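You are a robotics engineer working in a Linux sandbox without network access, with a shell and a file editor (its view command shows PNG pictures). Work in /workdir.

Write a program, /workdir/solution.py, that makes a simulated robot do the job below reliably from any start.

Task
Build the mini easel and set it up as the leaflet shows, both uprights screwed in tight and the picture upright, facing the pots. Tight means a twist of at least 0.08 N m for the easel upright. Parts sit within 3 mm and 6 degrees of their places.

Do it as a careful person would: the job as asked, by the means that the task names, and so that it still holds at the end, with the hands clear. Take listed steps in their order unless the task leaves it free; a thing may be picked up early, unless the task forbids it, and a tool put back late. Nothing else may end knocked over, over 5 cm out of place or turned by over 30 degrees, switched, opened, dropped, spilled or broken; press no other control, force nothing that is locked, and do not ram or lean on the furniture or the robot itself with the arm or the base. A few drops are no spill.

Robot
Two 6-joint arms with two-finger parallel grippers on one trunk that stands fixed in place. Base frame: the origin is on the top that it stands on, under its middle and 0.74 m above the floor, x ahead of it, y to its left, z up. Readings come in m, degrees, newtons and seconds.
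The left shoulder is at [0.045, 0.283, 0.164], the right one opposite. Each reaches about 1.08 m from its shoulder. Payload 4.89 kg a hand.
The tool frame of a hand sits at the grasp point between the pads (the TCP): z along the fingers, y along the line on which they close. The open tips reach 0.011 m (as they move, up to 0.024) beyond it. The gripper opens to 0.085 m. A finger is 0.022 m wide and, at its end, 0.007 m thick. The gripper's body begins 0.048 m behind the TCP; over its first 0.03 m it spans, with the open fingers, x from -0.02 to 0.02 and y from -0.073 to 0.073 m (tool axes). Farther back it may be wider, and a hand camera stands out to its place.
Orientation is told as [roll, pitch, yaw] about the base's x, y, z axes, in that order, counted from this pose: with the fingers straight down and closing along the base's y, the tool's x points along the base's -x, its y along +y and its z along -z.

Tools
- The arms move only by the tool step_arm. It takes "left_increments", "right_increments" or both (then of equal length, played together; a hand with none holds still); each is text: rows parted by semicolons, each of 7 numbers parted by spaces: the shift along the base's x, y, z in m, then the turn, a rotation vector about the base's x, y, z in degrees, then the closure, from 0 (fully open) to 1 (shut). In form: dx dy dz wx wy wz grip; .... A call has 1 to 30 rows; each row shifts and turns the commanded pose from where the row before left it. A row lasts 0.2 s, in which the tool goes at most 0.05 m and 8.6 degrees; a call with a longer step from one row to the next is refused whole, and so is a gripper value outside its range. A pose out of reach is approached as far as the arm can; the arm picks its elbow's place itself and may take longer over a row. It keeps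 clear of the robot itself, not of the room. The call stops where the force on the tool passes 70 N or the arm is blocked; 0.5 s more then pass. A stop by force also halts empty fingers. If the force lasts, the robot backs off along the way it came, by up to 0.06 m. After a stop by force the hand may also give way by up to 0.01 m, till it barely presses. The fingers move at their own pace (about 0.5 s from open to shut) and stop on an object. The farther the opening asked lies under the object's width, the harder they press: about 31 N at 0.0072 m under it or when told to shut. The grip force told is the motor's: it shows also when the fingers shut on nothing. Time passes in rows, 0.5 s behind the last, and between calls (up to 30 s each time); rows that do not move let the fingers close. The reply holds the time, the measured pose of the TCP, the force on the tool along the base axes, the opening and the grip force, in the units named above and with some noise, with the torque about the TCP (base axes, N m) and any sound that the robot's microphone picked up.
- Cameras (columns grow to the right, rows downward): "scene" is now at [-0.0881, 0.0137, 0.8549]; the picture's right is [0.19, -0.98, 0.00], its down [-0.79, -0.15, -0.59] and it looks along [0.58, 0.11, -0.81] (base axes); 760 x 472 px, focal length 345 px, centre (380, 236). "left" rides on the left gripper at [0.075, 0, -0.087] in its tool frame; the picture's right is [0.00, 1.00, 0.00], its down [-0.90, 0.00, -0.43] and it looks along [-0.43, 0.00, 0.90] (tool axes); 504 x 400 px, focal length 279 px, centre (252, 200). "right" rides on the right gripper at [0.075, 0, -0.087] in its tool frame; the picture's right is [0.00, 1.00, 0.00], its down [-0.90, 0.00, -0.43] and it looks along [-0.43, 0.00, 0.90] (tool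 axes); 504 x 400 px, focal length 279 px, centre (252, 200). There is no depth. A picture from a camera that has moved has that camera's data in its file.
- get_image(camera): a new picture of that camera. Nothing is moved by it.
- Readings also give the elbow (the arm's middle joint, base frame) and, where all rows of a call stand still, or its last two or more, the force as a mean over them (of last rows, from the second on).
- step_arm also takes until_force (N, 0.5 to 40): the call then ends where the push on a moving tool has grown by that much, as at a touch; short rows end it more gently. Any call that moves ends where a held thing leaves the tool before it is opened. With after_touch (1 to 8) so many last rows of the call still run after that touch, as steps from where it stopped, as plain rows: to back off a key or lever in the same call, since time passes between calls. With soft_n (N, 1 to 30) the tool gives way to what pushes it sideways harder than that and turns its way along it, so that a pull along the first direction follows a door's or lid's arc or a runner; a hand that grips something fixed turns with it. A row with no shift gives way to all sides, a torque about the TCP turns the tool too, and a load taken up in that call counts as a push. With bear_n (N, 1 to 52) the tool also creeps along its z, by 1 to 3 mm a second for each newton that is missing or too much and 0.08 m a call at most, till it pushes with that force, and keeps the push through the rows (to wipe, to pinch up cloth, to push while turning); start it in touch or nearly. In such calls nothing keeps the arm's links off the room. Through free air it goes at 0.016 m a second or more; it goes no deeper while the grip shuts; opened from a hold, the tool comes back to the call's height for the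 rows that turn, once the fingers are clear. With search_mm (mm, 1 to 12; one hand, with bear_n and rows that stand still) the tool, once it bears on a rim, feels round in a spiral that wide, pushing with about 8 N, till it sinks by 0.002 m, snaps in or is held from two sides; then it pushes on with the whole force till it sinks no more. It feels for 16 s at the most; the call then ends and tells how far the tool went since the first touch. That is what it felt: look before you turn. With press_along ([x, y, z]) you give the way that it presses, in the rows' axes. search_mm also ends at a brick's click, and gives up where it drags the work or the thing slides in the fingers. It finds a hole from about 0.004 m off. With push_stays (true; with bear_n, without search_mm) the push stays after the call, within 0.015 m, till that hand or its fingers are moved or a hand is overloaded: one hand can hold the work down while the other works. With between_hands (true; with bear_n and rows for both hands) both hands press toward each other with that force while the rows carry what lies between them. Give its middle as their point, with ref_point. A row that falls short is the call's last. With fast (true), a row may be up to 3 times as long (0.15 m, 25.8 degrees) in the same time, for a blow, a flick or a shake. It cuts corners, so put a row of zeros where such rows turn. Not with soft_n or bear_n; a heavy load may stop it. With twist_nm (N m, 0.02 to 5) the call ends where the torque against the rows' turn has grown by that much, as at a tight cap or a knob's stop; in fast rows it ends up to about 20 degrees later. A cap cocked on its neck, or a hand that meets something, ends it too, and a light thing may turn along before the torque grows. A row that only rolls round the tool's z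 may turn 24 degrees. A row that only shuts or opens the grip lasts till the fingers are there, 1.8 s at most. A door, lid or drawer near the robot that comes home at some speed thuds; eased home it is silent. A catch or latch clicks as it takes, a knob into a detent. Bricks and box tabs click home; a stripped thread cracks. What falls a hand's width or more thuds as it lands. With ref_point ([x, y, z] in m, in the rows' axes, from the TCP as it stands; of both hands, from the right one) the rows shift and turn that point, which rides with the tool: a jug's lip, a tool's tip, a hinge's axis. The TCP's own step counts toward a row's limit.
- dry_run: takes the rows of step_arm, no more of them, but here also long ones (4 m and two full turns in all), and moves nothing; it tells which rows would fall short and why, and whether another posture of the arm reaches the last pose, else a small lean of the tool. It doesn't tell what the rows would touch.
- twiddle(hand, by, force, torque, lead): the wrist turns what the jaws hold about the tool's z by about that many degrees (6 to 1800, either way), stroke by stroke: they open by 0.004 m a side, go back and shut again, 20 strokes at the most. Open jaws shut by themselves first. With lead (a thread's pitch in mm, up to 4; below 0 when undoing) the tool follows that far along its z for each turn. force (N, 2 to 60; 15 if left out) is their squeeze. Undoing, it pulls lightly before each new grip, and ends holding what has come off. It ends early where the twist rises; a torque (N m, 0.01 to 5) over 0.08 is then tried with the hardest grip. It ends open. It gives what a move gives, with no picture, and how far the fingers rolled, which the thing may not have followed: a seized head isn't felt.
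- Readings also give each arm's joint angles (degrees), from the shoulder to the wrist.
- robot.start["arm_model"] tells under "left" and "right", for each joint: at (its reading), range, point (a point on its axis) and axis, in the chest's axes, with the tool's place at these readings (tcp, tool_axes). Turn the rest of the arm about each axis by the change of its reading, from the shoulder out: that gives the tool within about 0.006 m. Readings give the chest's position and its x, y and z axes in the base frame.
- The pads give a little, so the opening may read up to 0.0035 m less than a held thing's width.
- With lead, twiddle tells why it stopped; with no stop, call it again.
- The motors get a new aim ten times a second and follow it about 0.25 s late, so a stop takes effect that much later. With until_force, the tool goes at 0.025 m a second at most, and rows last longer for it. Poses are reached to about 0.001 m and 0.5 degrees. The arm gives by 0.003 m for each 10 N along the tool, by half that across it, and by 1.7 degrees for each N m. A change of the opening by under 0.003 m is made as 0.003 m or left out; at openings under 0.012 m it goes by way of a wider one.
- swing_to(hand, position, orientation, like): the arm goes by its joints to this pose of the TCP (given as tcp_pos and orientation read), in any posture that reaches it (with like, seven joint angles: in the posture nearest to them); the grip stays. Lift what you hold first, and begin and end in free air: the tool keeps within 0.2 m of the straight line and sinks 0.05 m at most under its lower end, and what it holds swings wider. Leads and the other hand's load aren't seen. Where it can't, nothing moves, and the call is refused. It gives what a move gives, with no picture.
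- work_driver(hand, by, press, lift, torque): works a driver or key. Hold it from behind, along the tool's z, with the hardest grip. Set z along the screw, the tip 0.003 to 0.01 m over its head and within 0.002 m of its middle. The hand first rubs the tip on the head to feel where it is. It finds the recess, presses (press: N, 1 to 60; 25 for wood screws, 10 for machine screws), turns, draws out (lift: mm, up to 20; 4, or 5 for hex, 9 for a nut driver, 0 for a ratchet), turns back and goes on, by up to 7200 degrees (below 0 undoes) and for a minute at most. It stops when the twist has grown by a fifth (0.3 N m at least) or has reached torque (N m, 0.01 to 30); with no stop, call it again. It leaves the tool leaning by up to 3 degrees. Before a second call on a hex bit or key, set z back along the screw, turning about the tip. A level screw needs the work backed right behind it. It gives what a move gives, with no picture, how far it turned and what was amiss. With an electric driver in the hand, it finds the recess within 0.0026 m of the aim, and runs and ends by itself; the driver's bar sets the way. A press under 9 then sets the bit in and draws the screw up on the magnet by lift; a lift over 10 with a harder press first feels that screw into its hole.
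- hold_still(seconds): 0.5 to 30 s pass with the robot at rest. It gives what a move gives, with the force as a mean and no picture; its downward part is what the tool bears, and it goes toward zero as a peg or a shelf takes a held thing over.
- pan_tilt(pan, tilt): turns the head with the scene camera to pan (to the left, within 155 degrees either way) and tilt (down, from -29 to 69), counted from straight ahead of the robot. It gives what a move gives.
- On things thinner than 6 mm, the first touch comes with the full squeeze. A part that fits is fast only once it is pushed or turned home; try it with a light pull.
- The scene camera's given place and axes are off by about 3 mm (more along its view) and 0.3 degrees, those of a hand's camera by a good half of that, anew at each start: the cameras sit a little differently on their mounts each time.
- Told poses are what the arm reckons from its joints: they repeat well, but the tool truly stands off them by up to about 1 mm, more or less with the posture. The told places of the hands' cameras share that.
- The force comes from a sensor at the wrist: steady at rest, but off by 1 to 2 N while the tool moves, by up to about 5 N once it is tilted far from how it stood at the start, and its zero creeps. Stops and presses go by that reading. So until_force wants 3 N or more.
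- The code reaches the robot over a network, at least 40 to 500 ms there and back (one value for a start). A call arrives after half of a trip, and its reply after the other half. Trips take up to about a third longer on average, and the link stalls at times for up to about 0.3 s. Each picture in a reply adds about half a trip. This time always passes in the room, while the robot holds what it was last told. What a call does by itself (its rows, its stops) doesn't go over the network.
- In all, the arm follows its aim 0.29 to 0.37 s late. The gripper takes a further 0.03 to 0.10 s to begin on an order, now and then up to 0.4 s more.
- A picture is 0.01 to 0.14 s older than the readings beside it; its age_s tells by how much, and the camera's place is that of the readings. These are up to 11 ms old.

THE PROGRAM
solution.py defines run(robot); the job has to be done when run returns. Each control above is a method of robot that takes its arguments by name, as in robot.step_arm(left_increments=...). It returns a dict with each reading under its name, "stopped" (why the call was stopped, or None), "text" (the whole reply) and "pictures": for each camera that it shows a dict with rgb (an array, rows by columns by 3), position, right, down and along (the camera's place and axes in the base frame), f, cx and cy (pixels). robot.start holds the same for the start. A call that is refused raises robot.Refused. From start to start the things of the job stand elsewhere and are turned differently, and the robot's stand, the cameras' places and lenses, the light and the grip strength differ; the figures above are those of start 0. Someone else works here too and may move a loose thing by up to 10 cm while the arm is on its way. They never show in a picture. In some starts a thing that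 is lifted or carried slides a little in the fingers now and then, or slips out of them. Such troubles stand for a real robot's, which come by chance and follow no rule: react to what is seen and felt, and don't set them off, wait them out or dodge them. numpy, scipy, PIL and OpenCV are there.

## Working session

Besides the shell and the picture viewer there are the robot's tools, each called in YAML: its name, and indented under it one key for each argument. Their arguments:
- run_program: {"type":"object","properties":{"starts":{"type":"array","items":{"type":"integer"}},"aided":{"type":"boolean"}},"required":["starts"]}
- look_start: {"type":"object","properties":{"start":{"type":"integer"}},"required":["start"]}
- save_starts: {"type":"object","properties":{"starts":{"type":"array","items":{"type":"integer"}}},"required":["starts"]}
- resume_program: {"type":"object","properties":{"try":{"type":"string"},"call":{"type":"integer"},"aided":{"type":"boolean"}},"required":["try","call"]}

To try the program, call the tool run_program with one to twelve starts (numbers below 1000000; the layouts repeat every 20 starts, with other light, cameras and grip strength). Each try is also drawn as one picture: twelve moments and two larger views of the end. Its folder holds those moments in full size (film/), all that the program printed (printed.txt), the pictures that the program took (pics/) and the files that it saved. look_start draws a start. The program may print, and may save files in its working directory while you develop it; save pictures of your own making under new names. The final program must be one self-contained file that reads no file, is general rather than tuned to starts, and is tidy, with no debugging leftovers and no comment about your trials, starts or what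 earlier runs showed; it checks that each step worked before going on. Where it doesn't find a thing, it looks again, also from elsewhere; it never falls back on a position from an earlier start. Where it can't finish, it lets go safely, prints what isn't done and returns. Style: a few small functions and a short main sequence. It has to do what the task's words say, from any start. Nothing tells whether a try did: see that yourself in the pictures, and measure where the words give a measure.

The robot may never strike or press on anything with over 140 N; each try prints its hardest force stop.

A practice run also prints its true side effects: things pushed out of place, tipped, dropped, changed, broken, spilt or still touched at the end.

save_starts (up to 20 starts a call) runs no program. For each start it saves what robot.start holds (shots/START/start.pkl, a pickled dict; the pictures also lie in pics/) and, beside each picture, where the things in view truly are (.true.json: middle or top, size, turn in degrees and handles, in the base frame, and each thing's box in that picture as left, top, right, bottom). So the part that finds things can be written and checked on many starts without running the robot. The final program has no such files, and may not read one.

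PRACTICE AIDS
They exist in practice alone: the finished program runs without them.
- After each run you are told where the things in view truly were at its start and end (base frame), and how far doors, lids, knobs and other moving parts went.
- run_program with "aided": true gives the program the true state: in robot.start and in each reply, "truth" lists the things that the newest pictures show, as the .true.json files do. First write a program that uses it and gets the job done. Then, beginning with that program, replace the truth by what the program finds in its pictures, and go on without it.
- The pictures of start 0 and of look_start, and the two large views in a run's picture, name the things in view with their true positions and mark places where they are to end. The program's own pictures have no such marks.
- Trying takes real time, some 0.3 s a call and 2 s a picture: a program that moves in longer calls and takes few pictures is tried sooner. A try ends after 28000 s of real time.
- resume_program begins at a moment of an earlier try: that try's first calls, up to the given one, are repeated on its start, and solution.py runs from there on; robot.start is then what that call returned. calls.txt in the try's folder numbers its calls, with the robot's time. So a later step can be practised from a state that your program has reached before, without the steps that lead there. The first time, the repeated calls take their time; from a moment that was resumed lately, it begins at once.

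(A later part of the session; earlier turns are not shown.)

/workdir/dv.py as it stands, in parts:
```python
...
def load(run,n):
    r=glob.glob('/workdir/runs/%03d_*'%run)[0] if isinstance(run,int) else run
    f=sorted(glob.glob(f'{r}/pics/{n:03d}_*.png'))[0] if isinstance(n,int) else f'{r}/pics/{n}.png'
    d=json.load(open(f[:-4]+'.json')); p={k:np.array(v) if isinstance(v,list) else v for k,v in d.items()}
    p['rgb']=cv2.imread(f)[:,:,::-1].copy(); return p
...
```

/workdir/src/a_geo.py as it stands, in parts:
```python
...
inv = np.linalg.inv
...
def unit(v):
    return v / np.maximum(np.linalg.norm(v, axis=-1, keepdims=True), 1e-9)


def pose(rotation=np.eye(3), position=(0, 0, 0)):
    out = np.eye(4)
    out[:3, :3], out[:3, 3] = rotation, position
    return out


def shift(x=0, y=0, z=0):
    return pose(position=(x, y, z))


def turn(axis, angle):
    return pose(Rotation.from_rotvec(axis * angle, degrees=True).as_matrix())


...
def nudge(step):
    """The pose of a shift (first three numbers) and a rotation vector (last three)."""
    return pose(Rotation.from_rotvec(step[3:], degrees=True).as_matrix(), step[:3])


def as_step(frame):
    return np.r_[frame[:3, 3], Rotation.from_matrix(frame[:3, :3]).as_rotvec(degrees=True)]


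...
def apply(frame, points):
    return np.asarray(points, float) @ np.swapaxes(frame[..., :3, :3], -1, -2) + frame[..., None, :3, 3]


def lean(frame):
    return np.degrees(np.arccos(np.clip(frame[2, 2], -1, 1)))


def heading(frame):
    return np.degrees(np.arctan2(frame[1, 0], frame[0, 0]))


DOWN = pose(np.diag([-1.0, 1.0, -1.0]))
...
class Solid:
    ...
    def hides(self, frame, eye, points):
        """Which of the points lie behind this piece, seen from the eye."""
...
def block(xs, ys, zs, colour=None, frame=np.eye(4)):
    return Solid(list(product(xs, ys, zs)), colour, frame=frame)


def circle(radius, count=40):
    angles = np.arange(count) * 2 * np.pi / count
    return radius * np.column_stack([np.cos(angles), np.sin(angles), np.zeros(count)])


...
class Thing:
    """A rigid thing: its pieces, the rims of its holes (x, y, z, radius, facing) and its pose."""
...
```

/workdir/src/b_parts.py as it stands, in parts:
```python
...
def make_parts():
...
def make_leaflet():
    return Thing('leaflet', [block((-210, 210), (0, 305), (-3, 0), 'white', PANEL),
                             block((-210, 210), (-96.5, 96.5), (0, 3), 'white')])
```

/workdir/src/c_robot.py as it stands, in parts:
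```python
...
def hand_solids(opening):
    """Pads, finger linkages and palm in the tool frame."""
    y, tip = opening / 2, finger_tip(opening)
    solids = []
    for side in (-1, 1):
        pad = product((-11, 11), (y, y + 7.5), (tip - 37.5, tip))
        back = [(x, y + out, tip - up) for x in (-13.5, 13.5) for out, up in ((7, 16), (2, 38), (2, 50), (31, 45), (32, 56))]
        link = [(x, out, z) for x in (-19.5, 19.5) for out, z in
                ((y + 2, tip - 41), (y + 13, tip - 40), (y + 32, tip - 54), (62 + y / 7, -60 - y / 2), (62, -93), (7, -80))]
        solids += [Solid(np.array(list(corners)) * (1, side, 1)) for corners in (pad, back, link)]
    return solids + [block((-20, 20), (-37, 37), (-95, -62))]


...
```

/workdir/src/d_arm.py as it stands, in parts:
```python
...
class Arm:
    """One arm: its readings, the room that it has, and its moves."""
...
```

View /workdir/view/a.png

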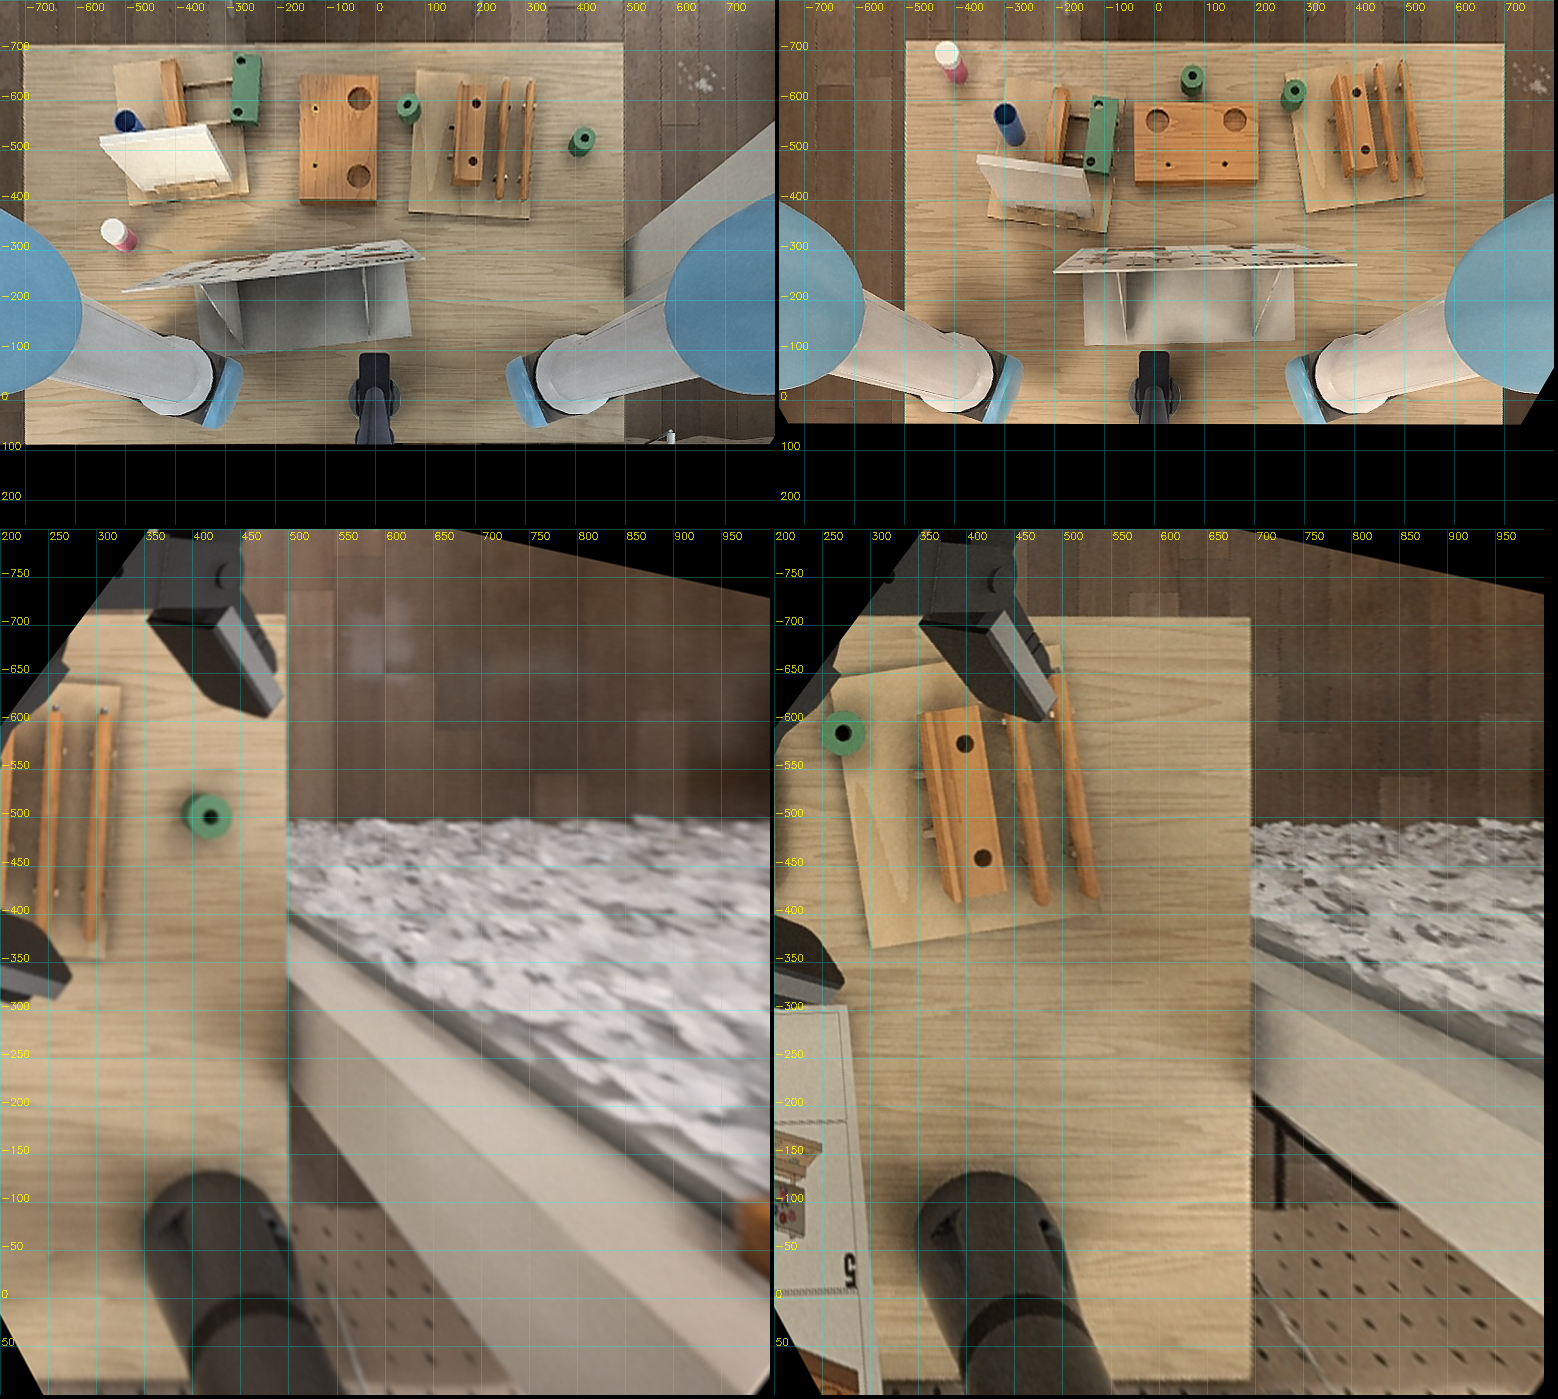

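```bash
cd /workdir
cat >> src/b_parts.py <<'EOF'


def make_table():
    return Thing('table', [block((-400, 400), (-600, 600), (-2, 0), 'table')])


def make_post():
    """The post and the low wall that stand at the table's right edge, in the table's frame."""
    return Thing('post', [block((-114, 19), (-750, -614), (-100, 1000)), block((-150, 80), (-1000, -720), (-100, 330))])
EOF
cat > src/e_see.py <<'EOF'


# ---------------------------------------------------------------- seeing

# Colours as log(red / green) and log(blue / green) less the table's, and how far they scatter.
COLOURS = {'table': (0, 0, 0.06), 'wood': (0.19, -0.19, 0.11), 'green': (-0.43, 0, 0.2), 'white': (-0.1, 0.17, 0.1),
           'pink': (0.4, 0.35, 0.22), 'blue': (-0.7, 0.9, 0.55), 'steel': (-0.1, 0.2, 0.12)}
TABLE_GRID = shift(-100, -760, 0) @ np.diag([2.5, 2.5, 1, 1]), (340, 608)


class View:
    """A picture, its camera, and the pixels that the robot itself leaves free."""

    def __init__(self, picture, arms, arm=None):
        turned = np.column_stack([picture[key] for key in ('right', 'down', 'along')])
        self.told = pose(Rotation.from_matrix(turned).as_matrix(), 1000 * np.array(picture['position']))
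        self.lens = np.array([[picture['f'], 0, picture['cx'] - 0.5], [0, picture['f'], picture['cy'] - 0.5], [0, 0, 1]])
        self.arm, self.rgb = arm, np.asarray(picture['rgb'], np.float32)
        logs = np.log(cv2.GaussianBlur(self.rgb, (0, 0), 0.7) + 4)
        self.chroma = logs[..., ::2] - logs[..., 1:2]
        hidden = np.zeros(self.rgb.shape[:2], np.uint8)
        for each in arms:
            for solid in hand_solids(round(np.clip(each.opening, 0, 85))):
                self.paint(hidden, apply(each.pose, solid.corners))
            if each is not arm:
                ball = np.vstack([apply(turn(axis, 90), circle(1, 12)) for axis in (X, Y, Z)])
                for centre, radius in zip(*each.balls()):
                    self.paint(hidden, centre + 1.15 * radius * ball)
        self.free = 1 - cv2.dilate(hidden, np.ones((9, 9), np.uint8))
        table = np.zeros_like(hidden)
        self.paint(table, list(product((320, 700), (-490, 490), [0])))
        self.tone = np.median(self.chroma[(table * self.free) > 0], axis=0)

    @property
    def camera(self):
        return self.told @ self.arm.mount if self.arm else self.told

    def project(self, points):
        """Pixels and depths of points."""
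        local = apply(inv(self.camera), points) @ self.lens.T
        return local[:, :2] / np.maximum(local[:, 2:], 1), local[:, 2]

    def paint(self, mask, corners):
        """Fills the outline of a convex body, as far as it lies before the camera."""
        corners = np.array(corners, float)
        depth = self.project(corners)[1] - 15
        cuts = [corners[i] + (corners[j] - corners[i]) * depth[i] / (depth[i] - depth[j])
                for i, j in product(np.flatnonzero(depth > 0), np.flatnonzero(depth <= 0))]
        corners = np.array([*corners[depth > 0], *cuts])
        if len(corners):
            cv2.fillConvexPoly(mask, cv2.convexHull(self.project(corners)[0].round().astype(np.int32)), 1)

    def likeness(self, colour, chroma):
        *centre, scatter = COLOURS[colour]
        return 1 / (1 + (((chroma - self.tone - centre) / scatter) ** 2).sum(-1) ** 2)

    def from_above(self, image, height):
        """An image of this camera, laid on the level plane at that height."""
        frame = inv(self.camera) @ shift(z=height) @ TABLE_GRID[0]
        warp = self.lens @ frame[:3, [1, 0, 3]]
        rows, columns = TABLE_GRID[1]
        flat = cv2.warpPerspective(image.astype(np.float32), warp, (columns, rows), flags=cv2.WARP_INVERSE_MAP | 1)
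        return flat * (warp[2, 0] * np.arange(columns) + warp[2, 1] * np.arange(rows)[:, None] + warp[2, 2] > 0)


def outline(view, thing, things, gap=4):
    """Points on the thing's visible outline and hole rims, their outward image directions and their colours."""
    eye, found = view.camera[:3, 3], []
    loops = [(apply(thing.pose, solid.corners), solid, 1) for solid in thing.solids]
    for x, y, z, radius, facing in thing.holes:
        rim = apply(thing.pose, circle(radius) + (x, y, z))
        if facing * unit(eye - rim[0]) @ thing.pose[:3, 2] > 0.35:
            loops.append((rim, thing.solids[0], -1))
    for corners, solid, sign in loops:
        pixels, depth = view.project(corners)
        order = cv2.convexHull(pixels.astype(np.float32), returnPoints=False)[:, 0]
        a, b = order, np.roll(order, -1)
        lengths = np.linalg.norm(pixels[b] - pixels[a], axis=1) * (np.minimum(depth[a], depth[b]) > 10)
        ends = np.cumsum(lengths)
        at = np.arange(1, ends[-1], max(ends[-1] / 400, gap if sign > 0 else gap / 2))
        i = np.searchsorted(ends, at)
        share = (1 - (ends[i] - at) / lengths[i]) / depth[b[i]]
        share = share / (share + (ends[i] - at) / lengths[i] / depth[a[i]])
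        points = corners[a[i]] + share[:, None] * (corners[b[i]] - corners[a[i]])
        normals = sign * unit(pixels[b[i]] - pixels[a[i]])[:, ::-1] * (1, -1)
        spots = view.project(points)[0].round().astype(int)
        keep = ((spots > 3) & (spots < np.array(view.free.shape[::-1]) - 4)).all(1)
        keep[keep] = view.free[spots[keep, 1], spots[keep, 0]] > 0
        beside = points + np.c_[normals, np.zeros(len(normals))] @ view.camera[:3, :3].T * (0.6 if sign > 0 else 0)
        for other in things:
            for piece in other.solids:
                if piece is not solid or other is not thing:
                    probe = eye + (beside[keep] - eye) * (2 if other is thing and sign > 0 and piece.colour == solid.colour else 1)
                    keep[keep] = ~piece.hides(other.pose, eye, probe)
        found += [(point, normal, solid.colour, sign < 0) for point, normal in zip(points[keep], normals[keep])]
    return [np.array(column) for column in zip(*found)]


def find_edges(view, pixels, normals, colours, reach):
    """Along each normal, the offset of the likeliest border of that colour, and how clear it is."""
    offsets = np.arange(-reach - 3, reach + 3.1, 0.5)
    line = pixels[:, None] + offsets[:, None] * normals[:, None]
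    sideways = normals[:, None, ::-1] * (1, -1)
    sample = lambda image, at: cv2.remap(image, at.astype(np.float32), None, cv2.INTER_LINEAR, borderMode=cv2.BORDER_REPLICATE)
    rgb = np.mean([sample(view.rgb, line + k * sideways) for k in (-1.2, 0, 1.2)], axis=0)
    opponent = rgb @ np.array([[2, -2, 0], [0, -2, 2], [0.33, 0.33, 0.33]]).T / (rgb.mean((1, 2), keepdims=True) + 30)
    slope = np.linalg.norm(opponent[:, 4:] - opponent[:, :-4], axis=-1)[:, 2:-2]
    chroma, like = sample(view.chroma, line), np.zeros(line.shape[:2])
    for colour in set(colours):
        like[colours == colour] = view.likeness(colour, chroma[colours == colour])
    inner, outer = like[:, :-8], like[:, 8:]
    clear = np.sqrt(slope) * (0.15 + inner) * (1 - 0.6 * outer) * (sample(view.free, line) > 0)[:, 4:-4]
    peaks = (slope[:, 1:-1] >= slope[:, 2:]) & (slope[:, 1:-1] > slope[:, :-2])
    offsets = offsets[5:-5]
    best = (clear[:, 1:-1] * peaks * np.exp(-0.5 * (offsets / reach) ** 2)).argmax(1)
    rows = np.arange(len(best))
    before, peak, after = (slope[rows, best + k] for k in range(3))
    fine = 0.25 * (before - after) / np.minimum(before - 2 * peak + after, -1e-6)
    return offsets[best] + fine.clip(-0.3, 0.3), clear[rows, best + 1] * peaks[rows, best] * (peak > 0.05)


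def fit(group, views, things, spread, reach=12, calibrate=False):
    """Moves a rigid group of things until its outline lies on the pictures' edges.

    spread: how far the group may be off in shift and turn; reach: how far, in mm, edges are sought at first.
    Returns the share of the outline, and of the hole rims, that is confirmed.
    """
    start, moved = [thing.pose for thing in group], np.zeros(12)
    pivot, arm = shift(*group[0].centre()), views[0].arm
    mount = as_step(arm.mount) if calibrate else np.zeros(6)
    stiffness = 1 / np.r_[spread, np.array([2, 2, 2, 0.2, 0.2, 0.2]) * (1 if calibrate else 1e-3)] ** 2
    near = [thing for thing in things if thing not in group and thing.pose is not None] + group
    for stage in (1, 0.7, 0.45, 0.3, 0.15, 0.05, 0):
        slopes, misses, weights, slack, rims = [], [], [], [], []
        for view, thing in product(views, group):
            seen = outline(view, thing, near)
            if seen:
                points, normals, colours, is_rim = seen
                pixels, depth = view.project(points)
                scale = view.lens[0, 0] / depth
                offsets, clear = find_edges(view, pixels, normals, colours, round(2.5 + stage * reach * scale.mean()))
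                local = np.c_[normals, -((pixels - view.lens[:2, 2]) * normals).sum(1) / view.lens[0, 0]] * scale[:, None]
                push, lever = local @ view.camera[:3, :3].T, points - pivot[:3, 3] - moved[:3]
                own = np.cross(apply(inv(view.camera), points), local)
                slopes.append(np.c_[push, np.radians(np.cross(lever, push)), -local, -np.radians(own)])
                misses.append(offsets), weights.append(np.minimum(clear / 0.3, 1)), rims.append(is_rim)
                slack.append(0.6 + (0.4 if view.arm else 4) * scale + 0.5 * stage * reach * scale)
        if not slopes:
            return 0, 0
        slopes, misses, weights, slack, rims = map(np.concatenate, (slopes, misses, weights, slack, rims))
        step = np.zeros(12)
        for width in (2, 1, 0.7, 0.5):
            trust = weights / (1 + ((misses - slopes @ step) / (width * slack)) ** 2) ** 2 / (2 * slack) ** 2
            step = np.linalg.solve(slopes.T * trust @ slopes + np.diag(stiffness),
                                   slopes.T * trust @ misses - stiffness * (moved + np.r_[np.zeros(6), mount]))
        moved += step
        for thing, first in zip(group, start):
            thing.pose = pivot @ nudge(moved[:6]) @ inv(pivot) @ first
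        if calibrate:
            arm.mount = nudge(mount + moved[6:])
    confirmed = (np.abs(misses - slopes @ step) < slack) & (weights > 0.25)
    return confirmed.sum() / max(len(confirmed), 30), confirmed[rims].sum() / max(rims.sum(), 10)


def spot(thing, rest, views, things):
    """Where on the table the pictures show the colour and the footprint of the thing, resting that way.

    Returns the match (1 at best) and the pose.
    """
    main = thing.solids[0]
    corners = apply(rest, main.corners)
    low, high = corners[:, 2].min(), corners[:, 2].max()
    votes, seen = 0, 0
    for view in views:
        taken = np.zeros_like(view.free)
        for other in things:
            for solid in other.solids:
                view.paint(taken, apply(other.pose, solid.corners))
        free = view.free * (1 - cv2.dilate(taken, np.ones((3, 3), np.uint8)))
        vote = (2 * view.likeness(main.colour, view.chroma) - 1) * free
        for height in low + (high - low) * np.array([0.2, 0.55, 0.9]):
            votes, seen = votes + view.from_above(vote, height), seen + view.from_above(free, height)
    evidence, best = votes / np.maximum(seen, 2), (-1, None)
    middle = (corners.min(0) + corners.max(0)) * (0.5, 0.5, 0)
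    size = int(np.linalg.norm((corners - middle)[:, :2], axis=1).max() / 2.5) + 8
    upright = main.is_round and abs(rest[2, 2]) > 0.9
    for yaw in [0] if upright else np.arange(0, 180, min(10, 180 / size)):
        placed = turn(Z, yaw) @ shift(*-middle) @ rest
        inside = np.zeros((2 * size + 1,) * 2, np.uint8)
        cv2.fillConvexPoly(inside, cv2.convexHull((apply(placed, main.corners)[:, 1::-1] / 2.5 + size).round().astype(np.int32)), 1)
        around = cv2.dilate(inside, np.ones((13, 13), np.uint8)) - cv2.dilate(inside, np.ones((3, 3), np.uint8))
        match = cv2.filter2D(evidence, -1, 0.6 * inside / inside.sum() - 0.4 * around / around.sum(), borderType=0)
        row, column = np.unravel_index(match.argmax(), match.shape)
        if match[row, column] > best[0]:
            best = match[row, column], shift(*apply(TABLE_GRID[0], [(row, column, 0)])[0]) @ placed
    return best
EOF
cat > lib.sh <<'EOF'
#!/bin/bash
cd /workdir; cat src/a_geo.py src/b_parts.py src/c_robot.py src/d_arm.py src/e_see.py > lib.py
EOF
chmod +x lib.sh; ./lib.sh
cat > dv2.py <<'EOF'
import json,glob,pickle,cv2,numpy as np,re
import lib as S
from lib import *
np.set_printoptions(precision=2,suppress=True,linewidth=150)
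CAM=pose(np.column_stack([[0,1,0],unit(np.array([-0.9,0,-0.43])),unit(np.array([-0.43,0,0.9]))]),(75,0,-87))
class FakeArm:
    def __init__(s,name): s.name=name; s.side=1 if name=='left' else -1; s.mount=np.eye(4); s.opening=85; s.pose=None
    balls=Arm.balls
def pic(f):
    d=json.load(open(f[:-4]+'.json')); d['rgb']=cv2.imread(f)[:,:,::-1].copy(); return d
def camera(d): return pose(np.column_stack([d[k] for k in ('right','down','along')]),1000*np.array(d['position']))
def load_run(r,openings={}):
    arms={n:FakeArm(n) for n in ('left','right')}
    fs=sorted(glob.glob(r+'/pics/*.png')); out={}
    for n in arms: arms[n].pose=camera(pic(r+f'/pics/000_{n}.png'))@inv(CAM)
    for f in fs:
        k=f.split('/')[-1][:-4]; n=k.split('_')[1]; d=pic(f)
        if n in arms: arms[n].pose=camera(d)@inv(CAM); arms[n].opening=openings.get(int(k[:3]),85)
        v=View(d,list(arms.values()),arms.get(n)); v.key=k; v.tool=arms[n].pose if n in arms else None; out[k]=v
    return out,arms
def truth(r):
    T=[]
    for f in sorted(glob.glob(r+'/pics/*.true.json')):
        for t in json.load(open(f))['things']:
            if not any(u['name']==t['name'] and np.linalg.norm(np.subtract(u['centre'],t['centre']))<0.03 for u in T): T.append(t)
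    return T
def layout(n):
    return json.load(open(f'shots/{n%20}/pics/000_scene.true.json'))['things']
def draw(view,things,scale=2,edges=False,mask=True):
    im=cv2.resize(view.rgb[:,:,::-1].astype(np.uint8),None,fx=scale,fy=scale,interpolation=cv2.INTER_CUBIC)
    if mask:
        cs,_=cv2.findContours(cv2.resize(view.free,None,fx=scale,fy=scale,interpolation=0),cv2.RETR_LIST,cv2.CHAIN_APPROX_NONE); cv2.drawContours(im,cs,-1,(255,0,255),1)
    things=[t for t in things if t.pose is not None]
    for t in things:
        s=outline(view,t,[u for u in things if u.name not in('table',) or u is t])
        if s and t.name!='post':
            px=view.project(s[0])[0]
            if edges: off,cl=find_edges(view,px,s[1],s[2],3)
            for i,p in enumerate(px):
                c=(0,255,255)
                if edges: c=(0,255,0) if abs(off[i])<0.7 and cl[i]>0.075 else (0,255,255) if abs(off[i])<1.5 and cl[i]>0.075 else (0,0,255)
                cv2.circle(im,tuple((((p+0.5)*scale-0.5)*8).round().astype(int)),int(5*min(scale,2)),c,-1,cv2.LINE_AA,3)
    cv2.putText(im,getattr(view,'key',''),(5,18),0,0.6,(0,255,255),1)
    return im
def grid(L,cols,out='view/a.png'):
    h=max(i.shape[0] for i in L); w=max(i.shape[1] for i in L); L=[np.pad(i,((0,h-i.shape[0]),(0,w-i.shape[1]),(0,0))) for i in L]
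    while len(L)%cols: L.append(0*L[0])
    cv2.imwrite(out,np.vstack([np.hstack(L[i:i+cols]) for i in range(0,len(L),cols)]))
def show(T): return '(%.1f %.1f %.1f) yaw %.1f lean %.1f'%(*T[:3,3],heading(T),lean(T))
EOF
python3 - <<'EOF'
import sys; sys.path.insert(0,'/workdir')
from dv2 import *
import pickle
d=pickle.load(open('shots/0/start.pkl','rb')); p=d['pictures']['left']
T=pose(Rotation.from_euler('xyz',d['left_orientation'],degrees=True).as_matrix(),1000*np.array(d['left_tcp_pos']))@DOWN
print((inv(T)@camera(p)).round(4)); print(CAM.round(4))
for s in (100,101,102,103,104,106):
    V,arms=load_run(f'runs/013_start{s}')
    for c in ('scene','left','right'): print(s,c,' '.join('%.2f/%.2f'%tuple(v.tone) for k,v in V.items() if c in k))
EOF
```

```text
[[ -0.    -0.9   -0.43  74.95]
 [  1.    -0.    -0.    -0.68]
 [  0.    -0.43   0.9  -87.47]
 [  0.     0.     0.     1.  ]]
[[  0.    -0.9   -0.43  75.  ]
 [  1.     0.     0.     0.  ]
 [  0.    -0.43   0.9  -87.  ]
 [  0.     0.     0.     1.  ]]
100 scene 0.13/-0.22 0.13/-0.22
100 left 0.18/-0.26 0.19/-0.27 0.19/-0.28 0.18/-0.28 0.18/-0.25 0.18/-0.25
100 right 0.17/-0.24 0.17/-0.25 0.20/-0.26 0.20/-0.26 0.19/-0.28 0.19/-0.26 0.20/-0.27 0.19/-0.26 0.20/-0.27 0.17/-0.25 0.18/-0.25
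101 scene 0.20/-0.29 0.20/-0.29
101 left 0.19/-0.26 0.18/-0.26 0.19/-0.29 0.19/-0.31 0.20/-0.30 0.18/-0.24 0.19/-0.27 0.18/-0.27 0.20/-0.34 0.19/-0.26 0.19/-0.26 0.18/-0.24 0.19/-0.25 0.17/-0.23 0.18/-0.24
101 right 0.22/-0.33 0.20/-0.30 0.21/-0.31 0.20/-0.31 0.21/-0.33 0.19/-0.29 0.19/-0.29 0.20/-0.30 0.22/-0.34 0.20/-0.30 0.21/-0.32 0.20/-0.30 0.21/-0.31
102 scene 0.15/-0.20 0.15/-0.20
102 left 0.19/-0.24 0.19/-0.24 0.20/-0.25 0.20/-0.26 0.20/-0.27 0.18/-0.23 0.19/-0.24 0.18/-0.24 0.19/-0.26 0.18/-0.24 0.18/-0.24 0.17/-0.23 0.18/-0.24 0.17/-0.22 0.18/-0.24
102 right 0.18/-0.23 0.17/-0.21 0.17/-0.21 0.18/-0.22 0.18/-0.24 0.17/-0.23 0.17/-0.21 0.17/-0.22 0.19/-0.24 0.17/-0.21 0.18/-0.22
103 scene 0.21/-0.32 0.21/-0.32
103 left 0.22/-0.32 0.21/-0.31 0.23/-0.33 0.24/-0.34 0.24/-0.34 0.20/-0.30 0.22/-0.32 0.22/-0.32 0.21/-0.32 0.21/-0.31 0.22/-0.32 0.20/-0.30 0.21/-0.31 0.20/-0.30 0.21/-0.31
103 right 0.26/-0.35 0.26/-0.34 0.25/-0.34 0.26/-0.35 0.26/-0.35 0.25/-0.34 0.23/-0.32 0.26/-0.35 0.26/-0.35 0.26/-0.35 0.28/-0.35 0.26/-0.34
104 scene 0.14/-0.27 0.14/-0.27
104 left 0.17/-0.28 0.17/-0.27 0.19/-0.28 0.19/-0.28 0.20/-0.30 0.17/-0.26 0.17/-0.27 0.16/-0.29 0.15/-0.28 0.17/-0.28 0.17/-0.28 0.16/-0.27 0.17/-0.28 0.19/-0.28 0.18/-0.28
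104 right 0.18/-0.30 0.17/-0.29 0.17/-0.28 0.18/-0.29 0.18/-0.30 0.17/-0.28 0.15/-0.27 0.16/-0.29 0.15/-0.28 0.18/-0.31 0.18/-0.31 0.17/-0.30 0.20/-0.33
106 scene 0.14/-0.23 0.14/-0.23
106 left 0.11/-0.21 0.11/-0.21 0.14/-0.24 0.15/-0.24 0.14/-0.26 0.11/-0.20 0.12/-0.21 0.12/-0.22 0.13/-0.25 0.11/-0.21 0.11/-0.22 0.11/-0.20 0.11/-0.20 0.10/-0.18 0.09/-0.15
106 right 0.16/-0.27 0.17/-0.29
```

```bash
cd /workdir; cat > t1.py <<'EOF'
from dv2 import *
import sys,time
FLAT=np.array([10,10,0.3,0.05,0.05,10]); LOOSE=np.array([10,10,8,15,15,15])
def locate(th,rests,views,things,spread,flips=(0,180),reach=14):
    known=[t for t in things if t.pose is not None and t is not th]
    best=(-1,)
    for rest in rests:
        m,P=spot(th,rest,views,known)
        for f in flips:
            th.pose=P; c=shift(*th.centre()); th.pose=c@turn(Z,f)@inv(c)@P
            s,h=fit([th],views,known,spread,reach)
            print('   ',th.name,'match %.2f flip %d support %.2f rims %.2f'%(m,f,s,h),show(th.pose),th.centre())
            sc=s+h*0.5+m
            if sc>best[0]: best=(sc,th.pose)
    th.pose=best[1]
s=int(sys.argv[1]); V,arms=load_run(f'runs/013_start{s}')
for v in V.values(): v.tone=V['000_'+v.key[4:]].tone
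keys=list(V); print(keys)
P=make_parts(); leaf=make_leaflet(); things=[leaf]+list(P.values())
t0=time.time()
locate(leaf,[np.eye(4)],[V['000_scene']],things,FLAT,reach=20) if 0 else None
lk=[k for k in keys if 'left' in k]; rk=[k for k in keys if 'right' in k]; sk=[k for k in keys if 'scene' in k]
views=[V[k] for k in sk[1:]+lk[:5]+rk[:5]]
for t in layout(s): print(t['name'],t['centre'],t['yaw'],t['tilt'])
t=[t for t in truth(f'runs/013_start{s}') if 'leaflet' in t['name']]
if t: leaf.pose=shift(*(1000*np.array(t[0]['centre'][:2])))@turn(Z,t[0]['yaw'])
locate(P['base'],[np.eye(4)],views,things,FLAT)
for n,ks in (('left',lk),('right',rk)):
    print(n,fit([P['base']],[V[k] for k in ks[:5]],[],FLAT,3,True),as_step(arms[n].mount),show(P['base'].pose))
locate(P['canvas'],[shift(z=9)],views,things,FLAT,(0,))
locate(P['ledge'],[shift(z=19)],views,things,FLAT)
locate(P['crest'],[shift(z=21)],views,things,FLAT,(0,))
for k in ('upright 1','upright 2'): locate(P[k],[shift(z=25)@turn(Y,90)],views,things,FLAT)
locate(P['clamp'],[shift(z=10)],views,things,LOOSE)
for k in ('collar 1','collar 2','beaker','tub'): locate(P[k],[shift(z=5)],views,things,LOOSE,(0,))
print(time.time()-t0)
grid([draw(v,things,1.2,True) for v in views[1:]],3)
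pickle.dump({t.name:t.pose for t in things},open(f'view/p{s}.pkl','wb'))
EOF
python3 t1.py 104
```

```text
['000_left', '000_right', '000_scene', '002_left', '004_right', '005_scene', '007_left', '010_left', '012_left', '015_left', '017_left', '020_left', '022_left', '025_left', '027_left', '030_left', '032_left', '035_left', '037_left', '041_right', '044_right', '048_right', '051_right', '053_right', '056_right', '058_right', '061_right', '063_right', '066_right', '068_right']
easel base [0.444, 0.006, 0.013] 90.0 0
spacer collar [0.652, -0.008, 0.012] -45.0 0
spacer collar [0.621, -0.107, 0.012] 179.0 0
canvas ledge [0.515, -0.277, 0.035] -180.0 0
posy study canvas [0.444, 0.294, 0.074] 92.0 0
canvas clamp [0.695, 0.411, 0.011] 105.0 2
arched crest rail [0.587, 0.296, 0.037] -178.0 0
rinsing beaker [0.515, 0.368, 0.037] -117.0 0
paint tub [0.635, 0.128, 0.023] 67.0 0
easel upright [0.516, -0.391, 0.025] 90.0 90
easel upright [0.516, -0.343, 0.025] 90.0 90
canvas rest board [0.552, 0.298, 0.013] 92.0 0
upright rest board [0.515, -0.29, 0.013] 90.0 0
mini easel leaflet [0.213, -0.017, 0.133] 96.0 0
    base match 0.81 flip 0 support 0.49 rims 0.44 (443.2 5.8 -0.4) yaw 90.0 lean 0.0 [443.16   5.8   12.63]
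    base match 0.81 flip 180 support 0.35 rims 0.17 (443.2 5.9 -0.3) yaw -90.0 lean 0.0 [443.21   5.91  12.69]
left (np.float64(0.9439024390243902), np.float64(0.9241706161137441)) [-0.49 -0.79 -2.8   0.03  0.01 -0.04] (444.5 5.3 -0.4) yaw 90.2 lean 0.0
right (np.float64(0.9302004146510021), np.float64(0.8988173455978975)) [ 0.41  2.17 -0.24 -0.03 -0.07 -0.11] (443.1 5.6 -0.4) yaw 90.1 lean 0.0
    canvas match 0.52 flip 0 support 0.81 rims 0.00 (444.1 294.2 9.0) yaw 91.9 lean 0.0 [444.15 294.25  73.98]
    ledge match 0.55 flip 0 support 0.57 rims 0.32 (513.8 -268.1 19.0) yaw -0.1 lean 0.0 [ 513.75 -277.15   34.52]
    ledge match 0.55 flip 180 support 0.90 rims 0.77 (513.8 -286.5 18.9) yaw 179.9 lean 0.0 [ 513.79 -277.52   34.4 ]
    crest match 0.62 flip 0 support 0.94 rims 0.00 (586.9 295.4 20.9) yaw 2.0 lean 0.0 [586.91 295.39  36.86]
    upright 1 match 0.60 flip 0 support 0.77 rims 0.00 (400.7 -343.7 24.9) yaw 179.6 lean 90.0 [ 509.15 -343.68   24.88]
    upright 1 match 0.60 flip 180 support 0.80 rims 0.00 (621.6 -343.6 24.9) yaw 177.8 lean 90.0 [ 513.1  -343.66   24.87]
    upright 2 match 0.44 flip 0 support 0.69 rims 0.00 (400.5 -391.7 25.0) yaw -179.1 lean 90.0 [ 508.97 -391.74   24.97]
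    upright 2 match 0.44 flip 180 support 0.71 rims 0.00 (622.3 -391.8 25.0) yaw -178.9 lean 90.0 [ 513.8  -391.75   24.97]
    clamp match 0.84 flip 0 support 0.94 rims 0.86 (684.8 407.0 6.9) yaw 105.2 lean 3.8 [695.98 410.08   8.16]
    clamp match 0.84 flip 180 support 0.60 rims 0.05 (706.8 413.0 5.5) yaw -74.9 lean 4.6 [695.93 410.07   8.44]
    collar 1 match 0.70 flip 0 support 0.79 rims 0.67 (620.7 -107.4 -0.8) yaw -0.2 lean 3.0 [ 621.2  -107.84   11.16]
    collar 2 match 0.68 flip 0 support 0.76 rims 0.73 (651.4 -8.5 -0.9) yaw -2.8 lean 2.4 [651.84  -8.72  11.08]
    beaker match 0.33 flip 0 support 0.67 rims 0.00 (514.3 369.2 7.8) yaw 0.5 lean 2.3 [514.5  368.17  35.26]
    tub match 0.36 flip 0 support 0.59 rims 0.00 (515.2 367.0 9.2) yaw 0.7 lean 2.3 [515.38 367.9   32.19]
6.319263696670532
```

View /workdir/view/a.png

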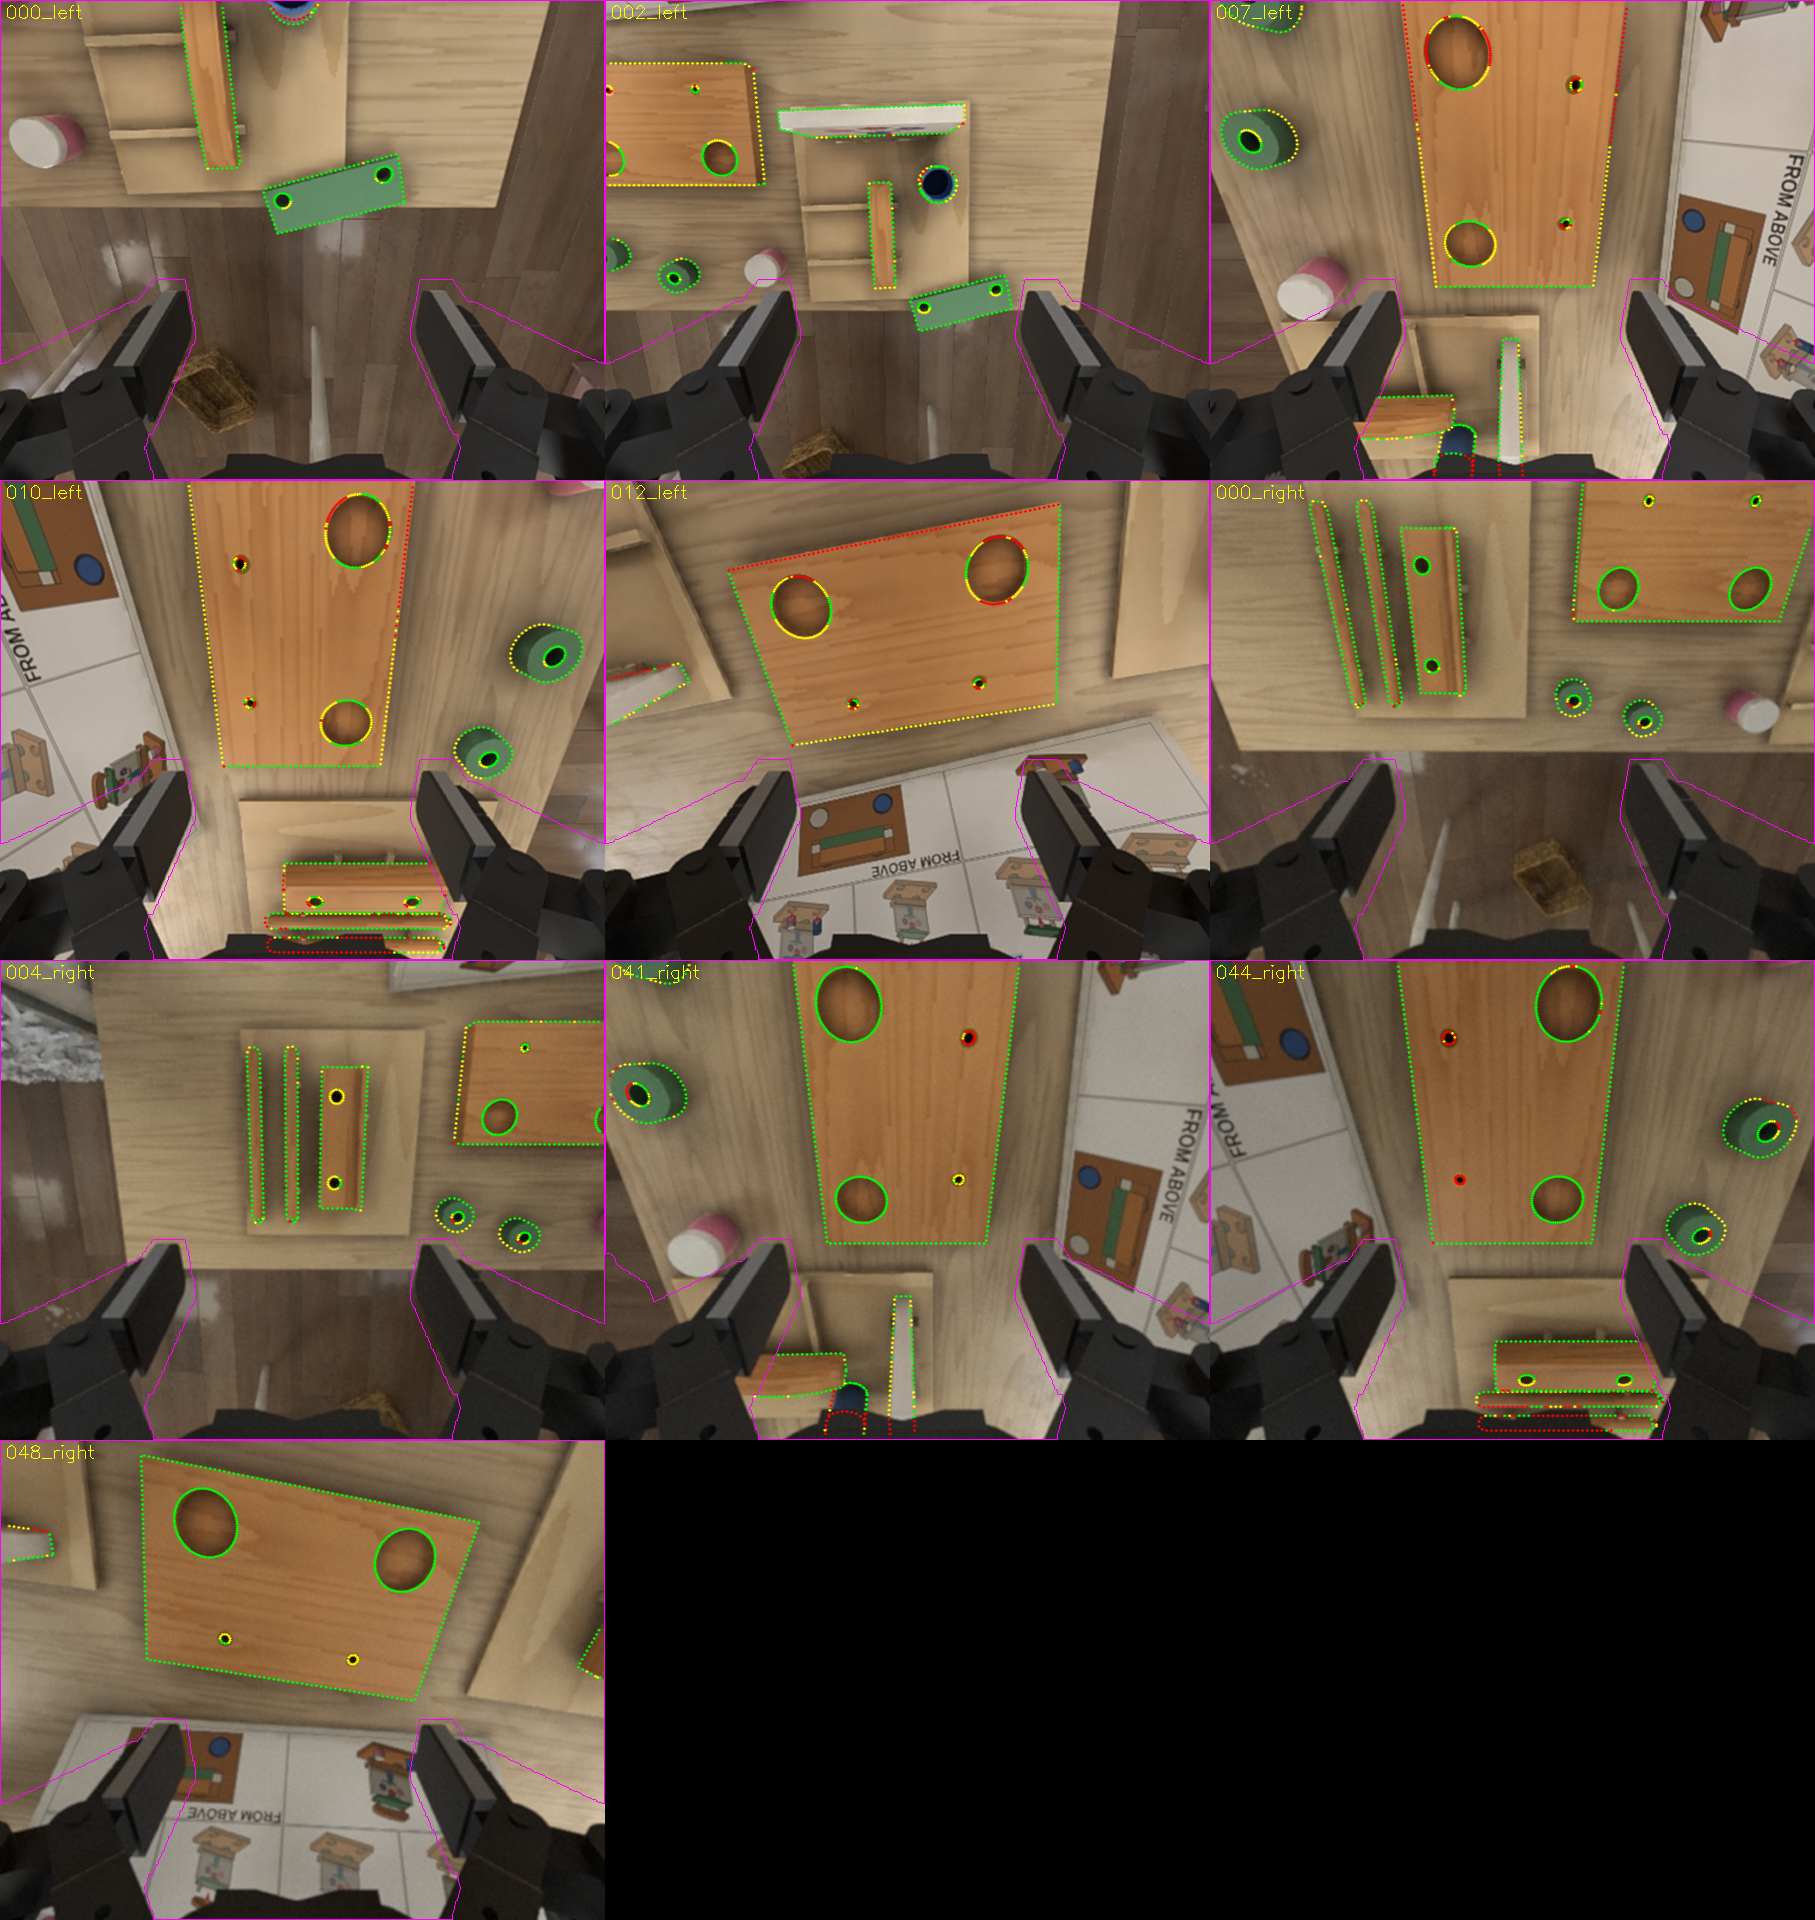

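```bash
cd /workdir; sed -i 's/block((-20, 20), (-37, 37), (-95, -62))/block((-20, 20), (-37, 37), (-95, -56)), block((-36, 36), (-37, 37), (-95, -68))/' src/c_robot.py; ./lib.sh
cat > t2.py <<'EOF'
from dv2 import *
import sys
FLAT=np.array([10,10,0.3,0.05,0.05,10]); LOOSE=np.array([10,10,8,15,15,15])
NAMES={'posy':'canvas','clamp':'clamp','crest':'crest','beaker':'beaker','tub':'tub','collar':'collar','ledge':'ledge','upright':'upright'}
def prepare(s):
    r=f'runs/013_start{s}'; V,arms=load_run(r)
    for v in V.values(): v.tone=V['000_'+v.key[4:]].tone
    P=make_parts(); cnt={}
    for t in layout(s):
        c=1000*np.array(t['centre']); n=[v for k,v in NAMES.items() if k in t['name'] and 'board' not in t['name']]
        if 'base' in t['name']: n=['base']
        if not n: continue
        n=n[0]
        if n in('collar','upright'): cnt[n]=cnt.get(n,0)+1; n+=' %d'%cnt[n]
        th=P[n]; R=turn(Z,t['yaw']) if 'upright' not in n else turn(Z,t['yaw']+90)@turn(Y,90)
        th.pose=shift(*c)@R@shift(*-th.middle); th.true=c; th.tilt=t['tilt']; th.yaw=t['yaw']
    keys=list(V); tags=[l.split(' left ')[0].split(' right ')[0][4:] for l in open(r+'/printed.txt') if l.startswith('PIC')]
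    hk=[k for k in keys if 'scene' not in k and '000' not in k]
    for k,t in zip(hk,tags): V[k].tag=t
    for n in arms:
        vs=[V[k] for k in hk if n in k and V[k].tag in('base','survey')]
        if len(vs)>=3:
            b=P['base'].pose; fit([P['base']],vs,[],FLAT,4,True); print(n,as_step(arms[n].mount),P['base'].centre()-P['base'].true); P['base'].pose=b
    return V,hk,P,arms
def crop(view,things,th,size=300):
    px=view.project(apply(th.pose,th.corners))[0]; c=(px.min(0)+px.max(0))/2; h=(px.max(0)-px.min(0)).max()/2+8
    sc=max(1,min(8,round(size/h)))
    im=draw(view,things,sc,True,False); im=np.pad(im,((2000,2000),(2000,2000),(0,0))); x,y=(c*sc+2000).astype(int); k=int(h*sc)
    return cv2.resize(im[y-k:y+k,x-k:x+k],(2*size,2*size),interpolation=cv2.INTER_AREA)
if __name__=='__main__':
    L=[]; want=sys.argv[1].split(',')
    for s in map(int,sys.argv[2:]):
        V,hk,P,arms=prepare(s)
        for n,th in P.items():
            if not any(w in n for w in want) or th.pose is None: continue
            vs=[V[k] for k in hk if any(a in V[k].tag and b in n for a,b in NAMES.items())]
            vs=[v for v in vs if np.linalg.norm(v.project([th.centre()])[0][0]-(252,135))<(90 if 'upright' in n else 35)]
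            if not vs: continue
            r=fit([th],vs,list(P.values()),LOOSE,8); r=fit([th],vs,list(P.values()),LOOSE,2)
            print(s,n,np.round(r,2),'err',th.centre()-th.true,'yaw %.1f/%.0f lean %.1f/%.0f'%(heading(th.pose),th.yaw,lean(th.pose),th.tilt))
            L+=[crop(v,list(P.values()),th,230) for v in vs]
    grid(L[:16],4)
EOF
python3 t2.py tub,beaker,collar 104 101
```

```text
left [-0.48 -0.63 -3.12  0.03  0.   -0.03] [ 0.51 -0.72 -0.05]
right [ 0.45  2.28 -0.57 -0.04 -0.08 -0.11] [-0.9  -0.38 -0.04]
104 collar 1 [0.83 0.61] err [-0.14 -0.74 -1.82] yaw -45.0/-45 lean 4.9/0
104 collar 2 [0.83 0.6 ] err [-0.02 -0.22 -2.23] yaw -178.4/179 lean 5.3/0
104 beaker [0.93 0.  ] err [-0.15 -1.4  -0.15] yaw -115.1/-117 lean 2.1/0
104 tub [0.98 0.  ] err [ 0.5   0.03 -2.73] yaw 66.4/67 lean 0.3/0
left [ 1.68 -1.9   2.1  -0.04  0.02  0.02] [-0.14  0.58  0.06]
right [ 0.02 -0.26 -2.07 -0.    0.06  0.04] [-1.55  0.82 -0.04]
101 collar 1 [0.94 0.88] err [ 0.34  0.6  -2.08] yaw 102.4/103 lean 5.6/0
101 collar 2 [0.94 0.93] err [-0.51  0.37 -2.36] yaw -142.8/-144 lean 4.8/0
101 beaker [1. 0.] err [ 0.29 -0.96 -0.74] yaw 91.3/90 lean 1.7/0
101 tub [0.92 0.  ] err [ 0.82  0.48 -2.74] yaw -166.2/-168 lean 0.5/0
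```

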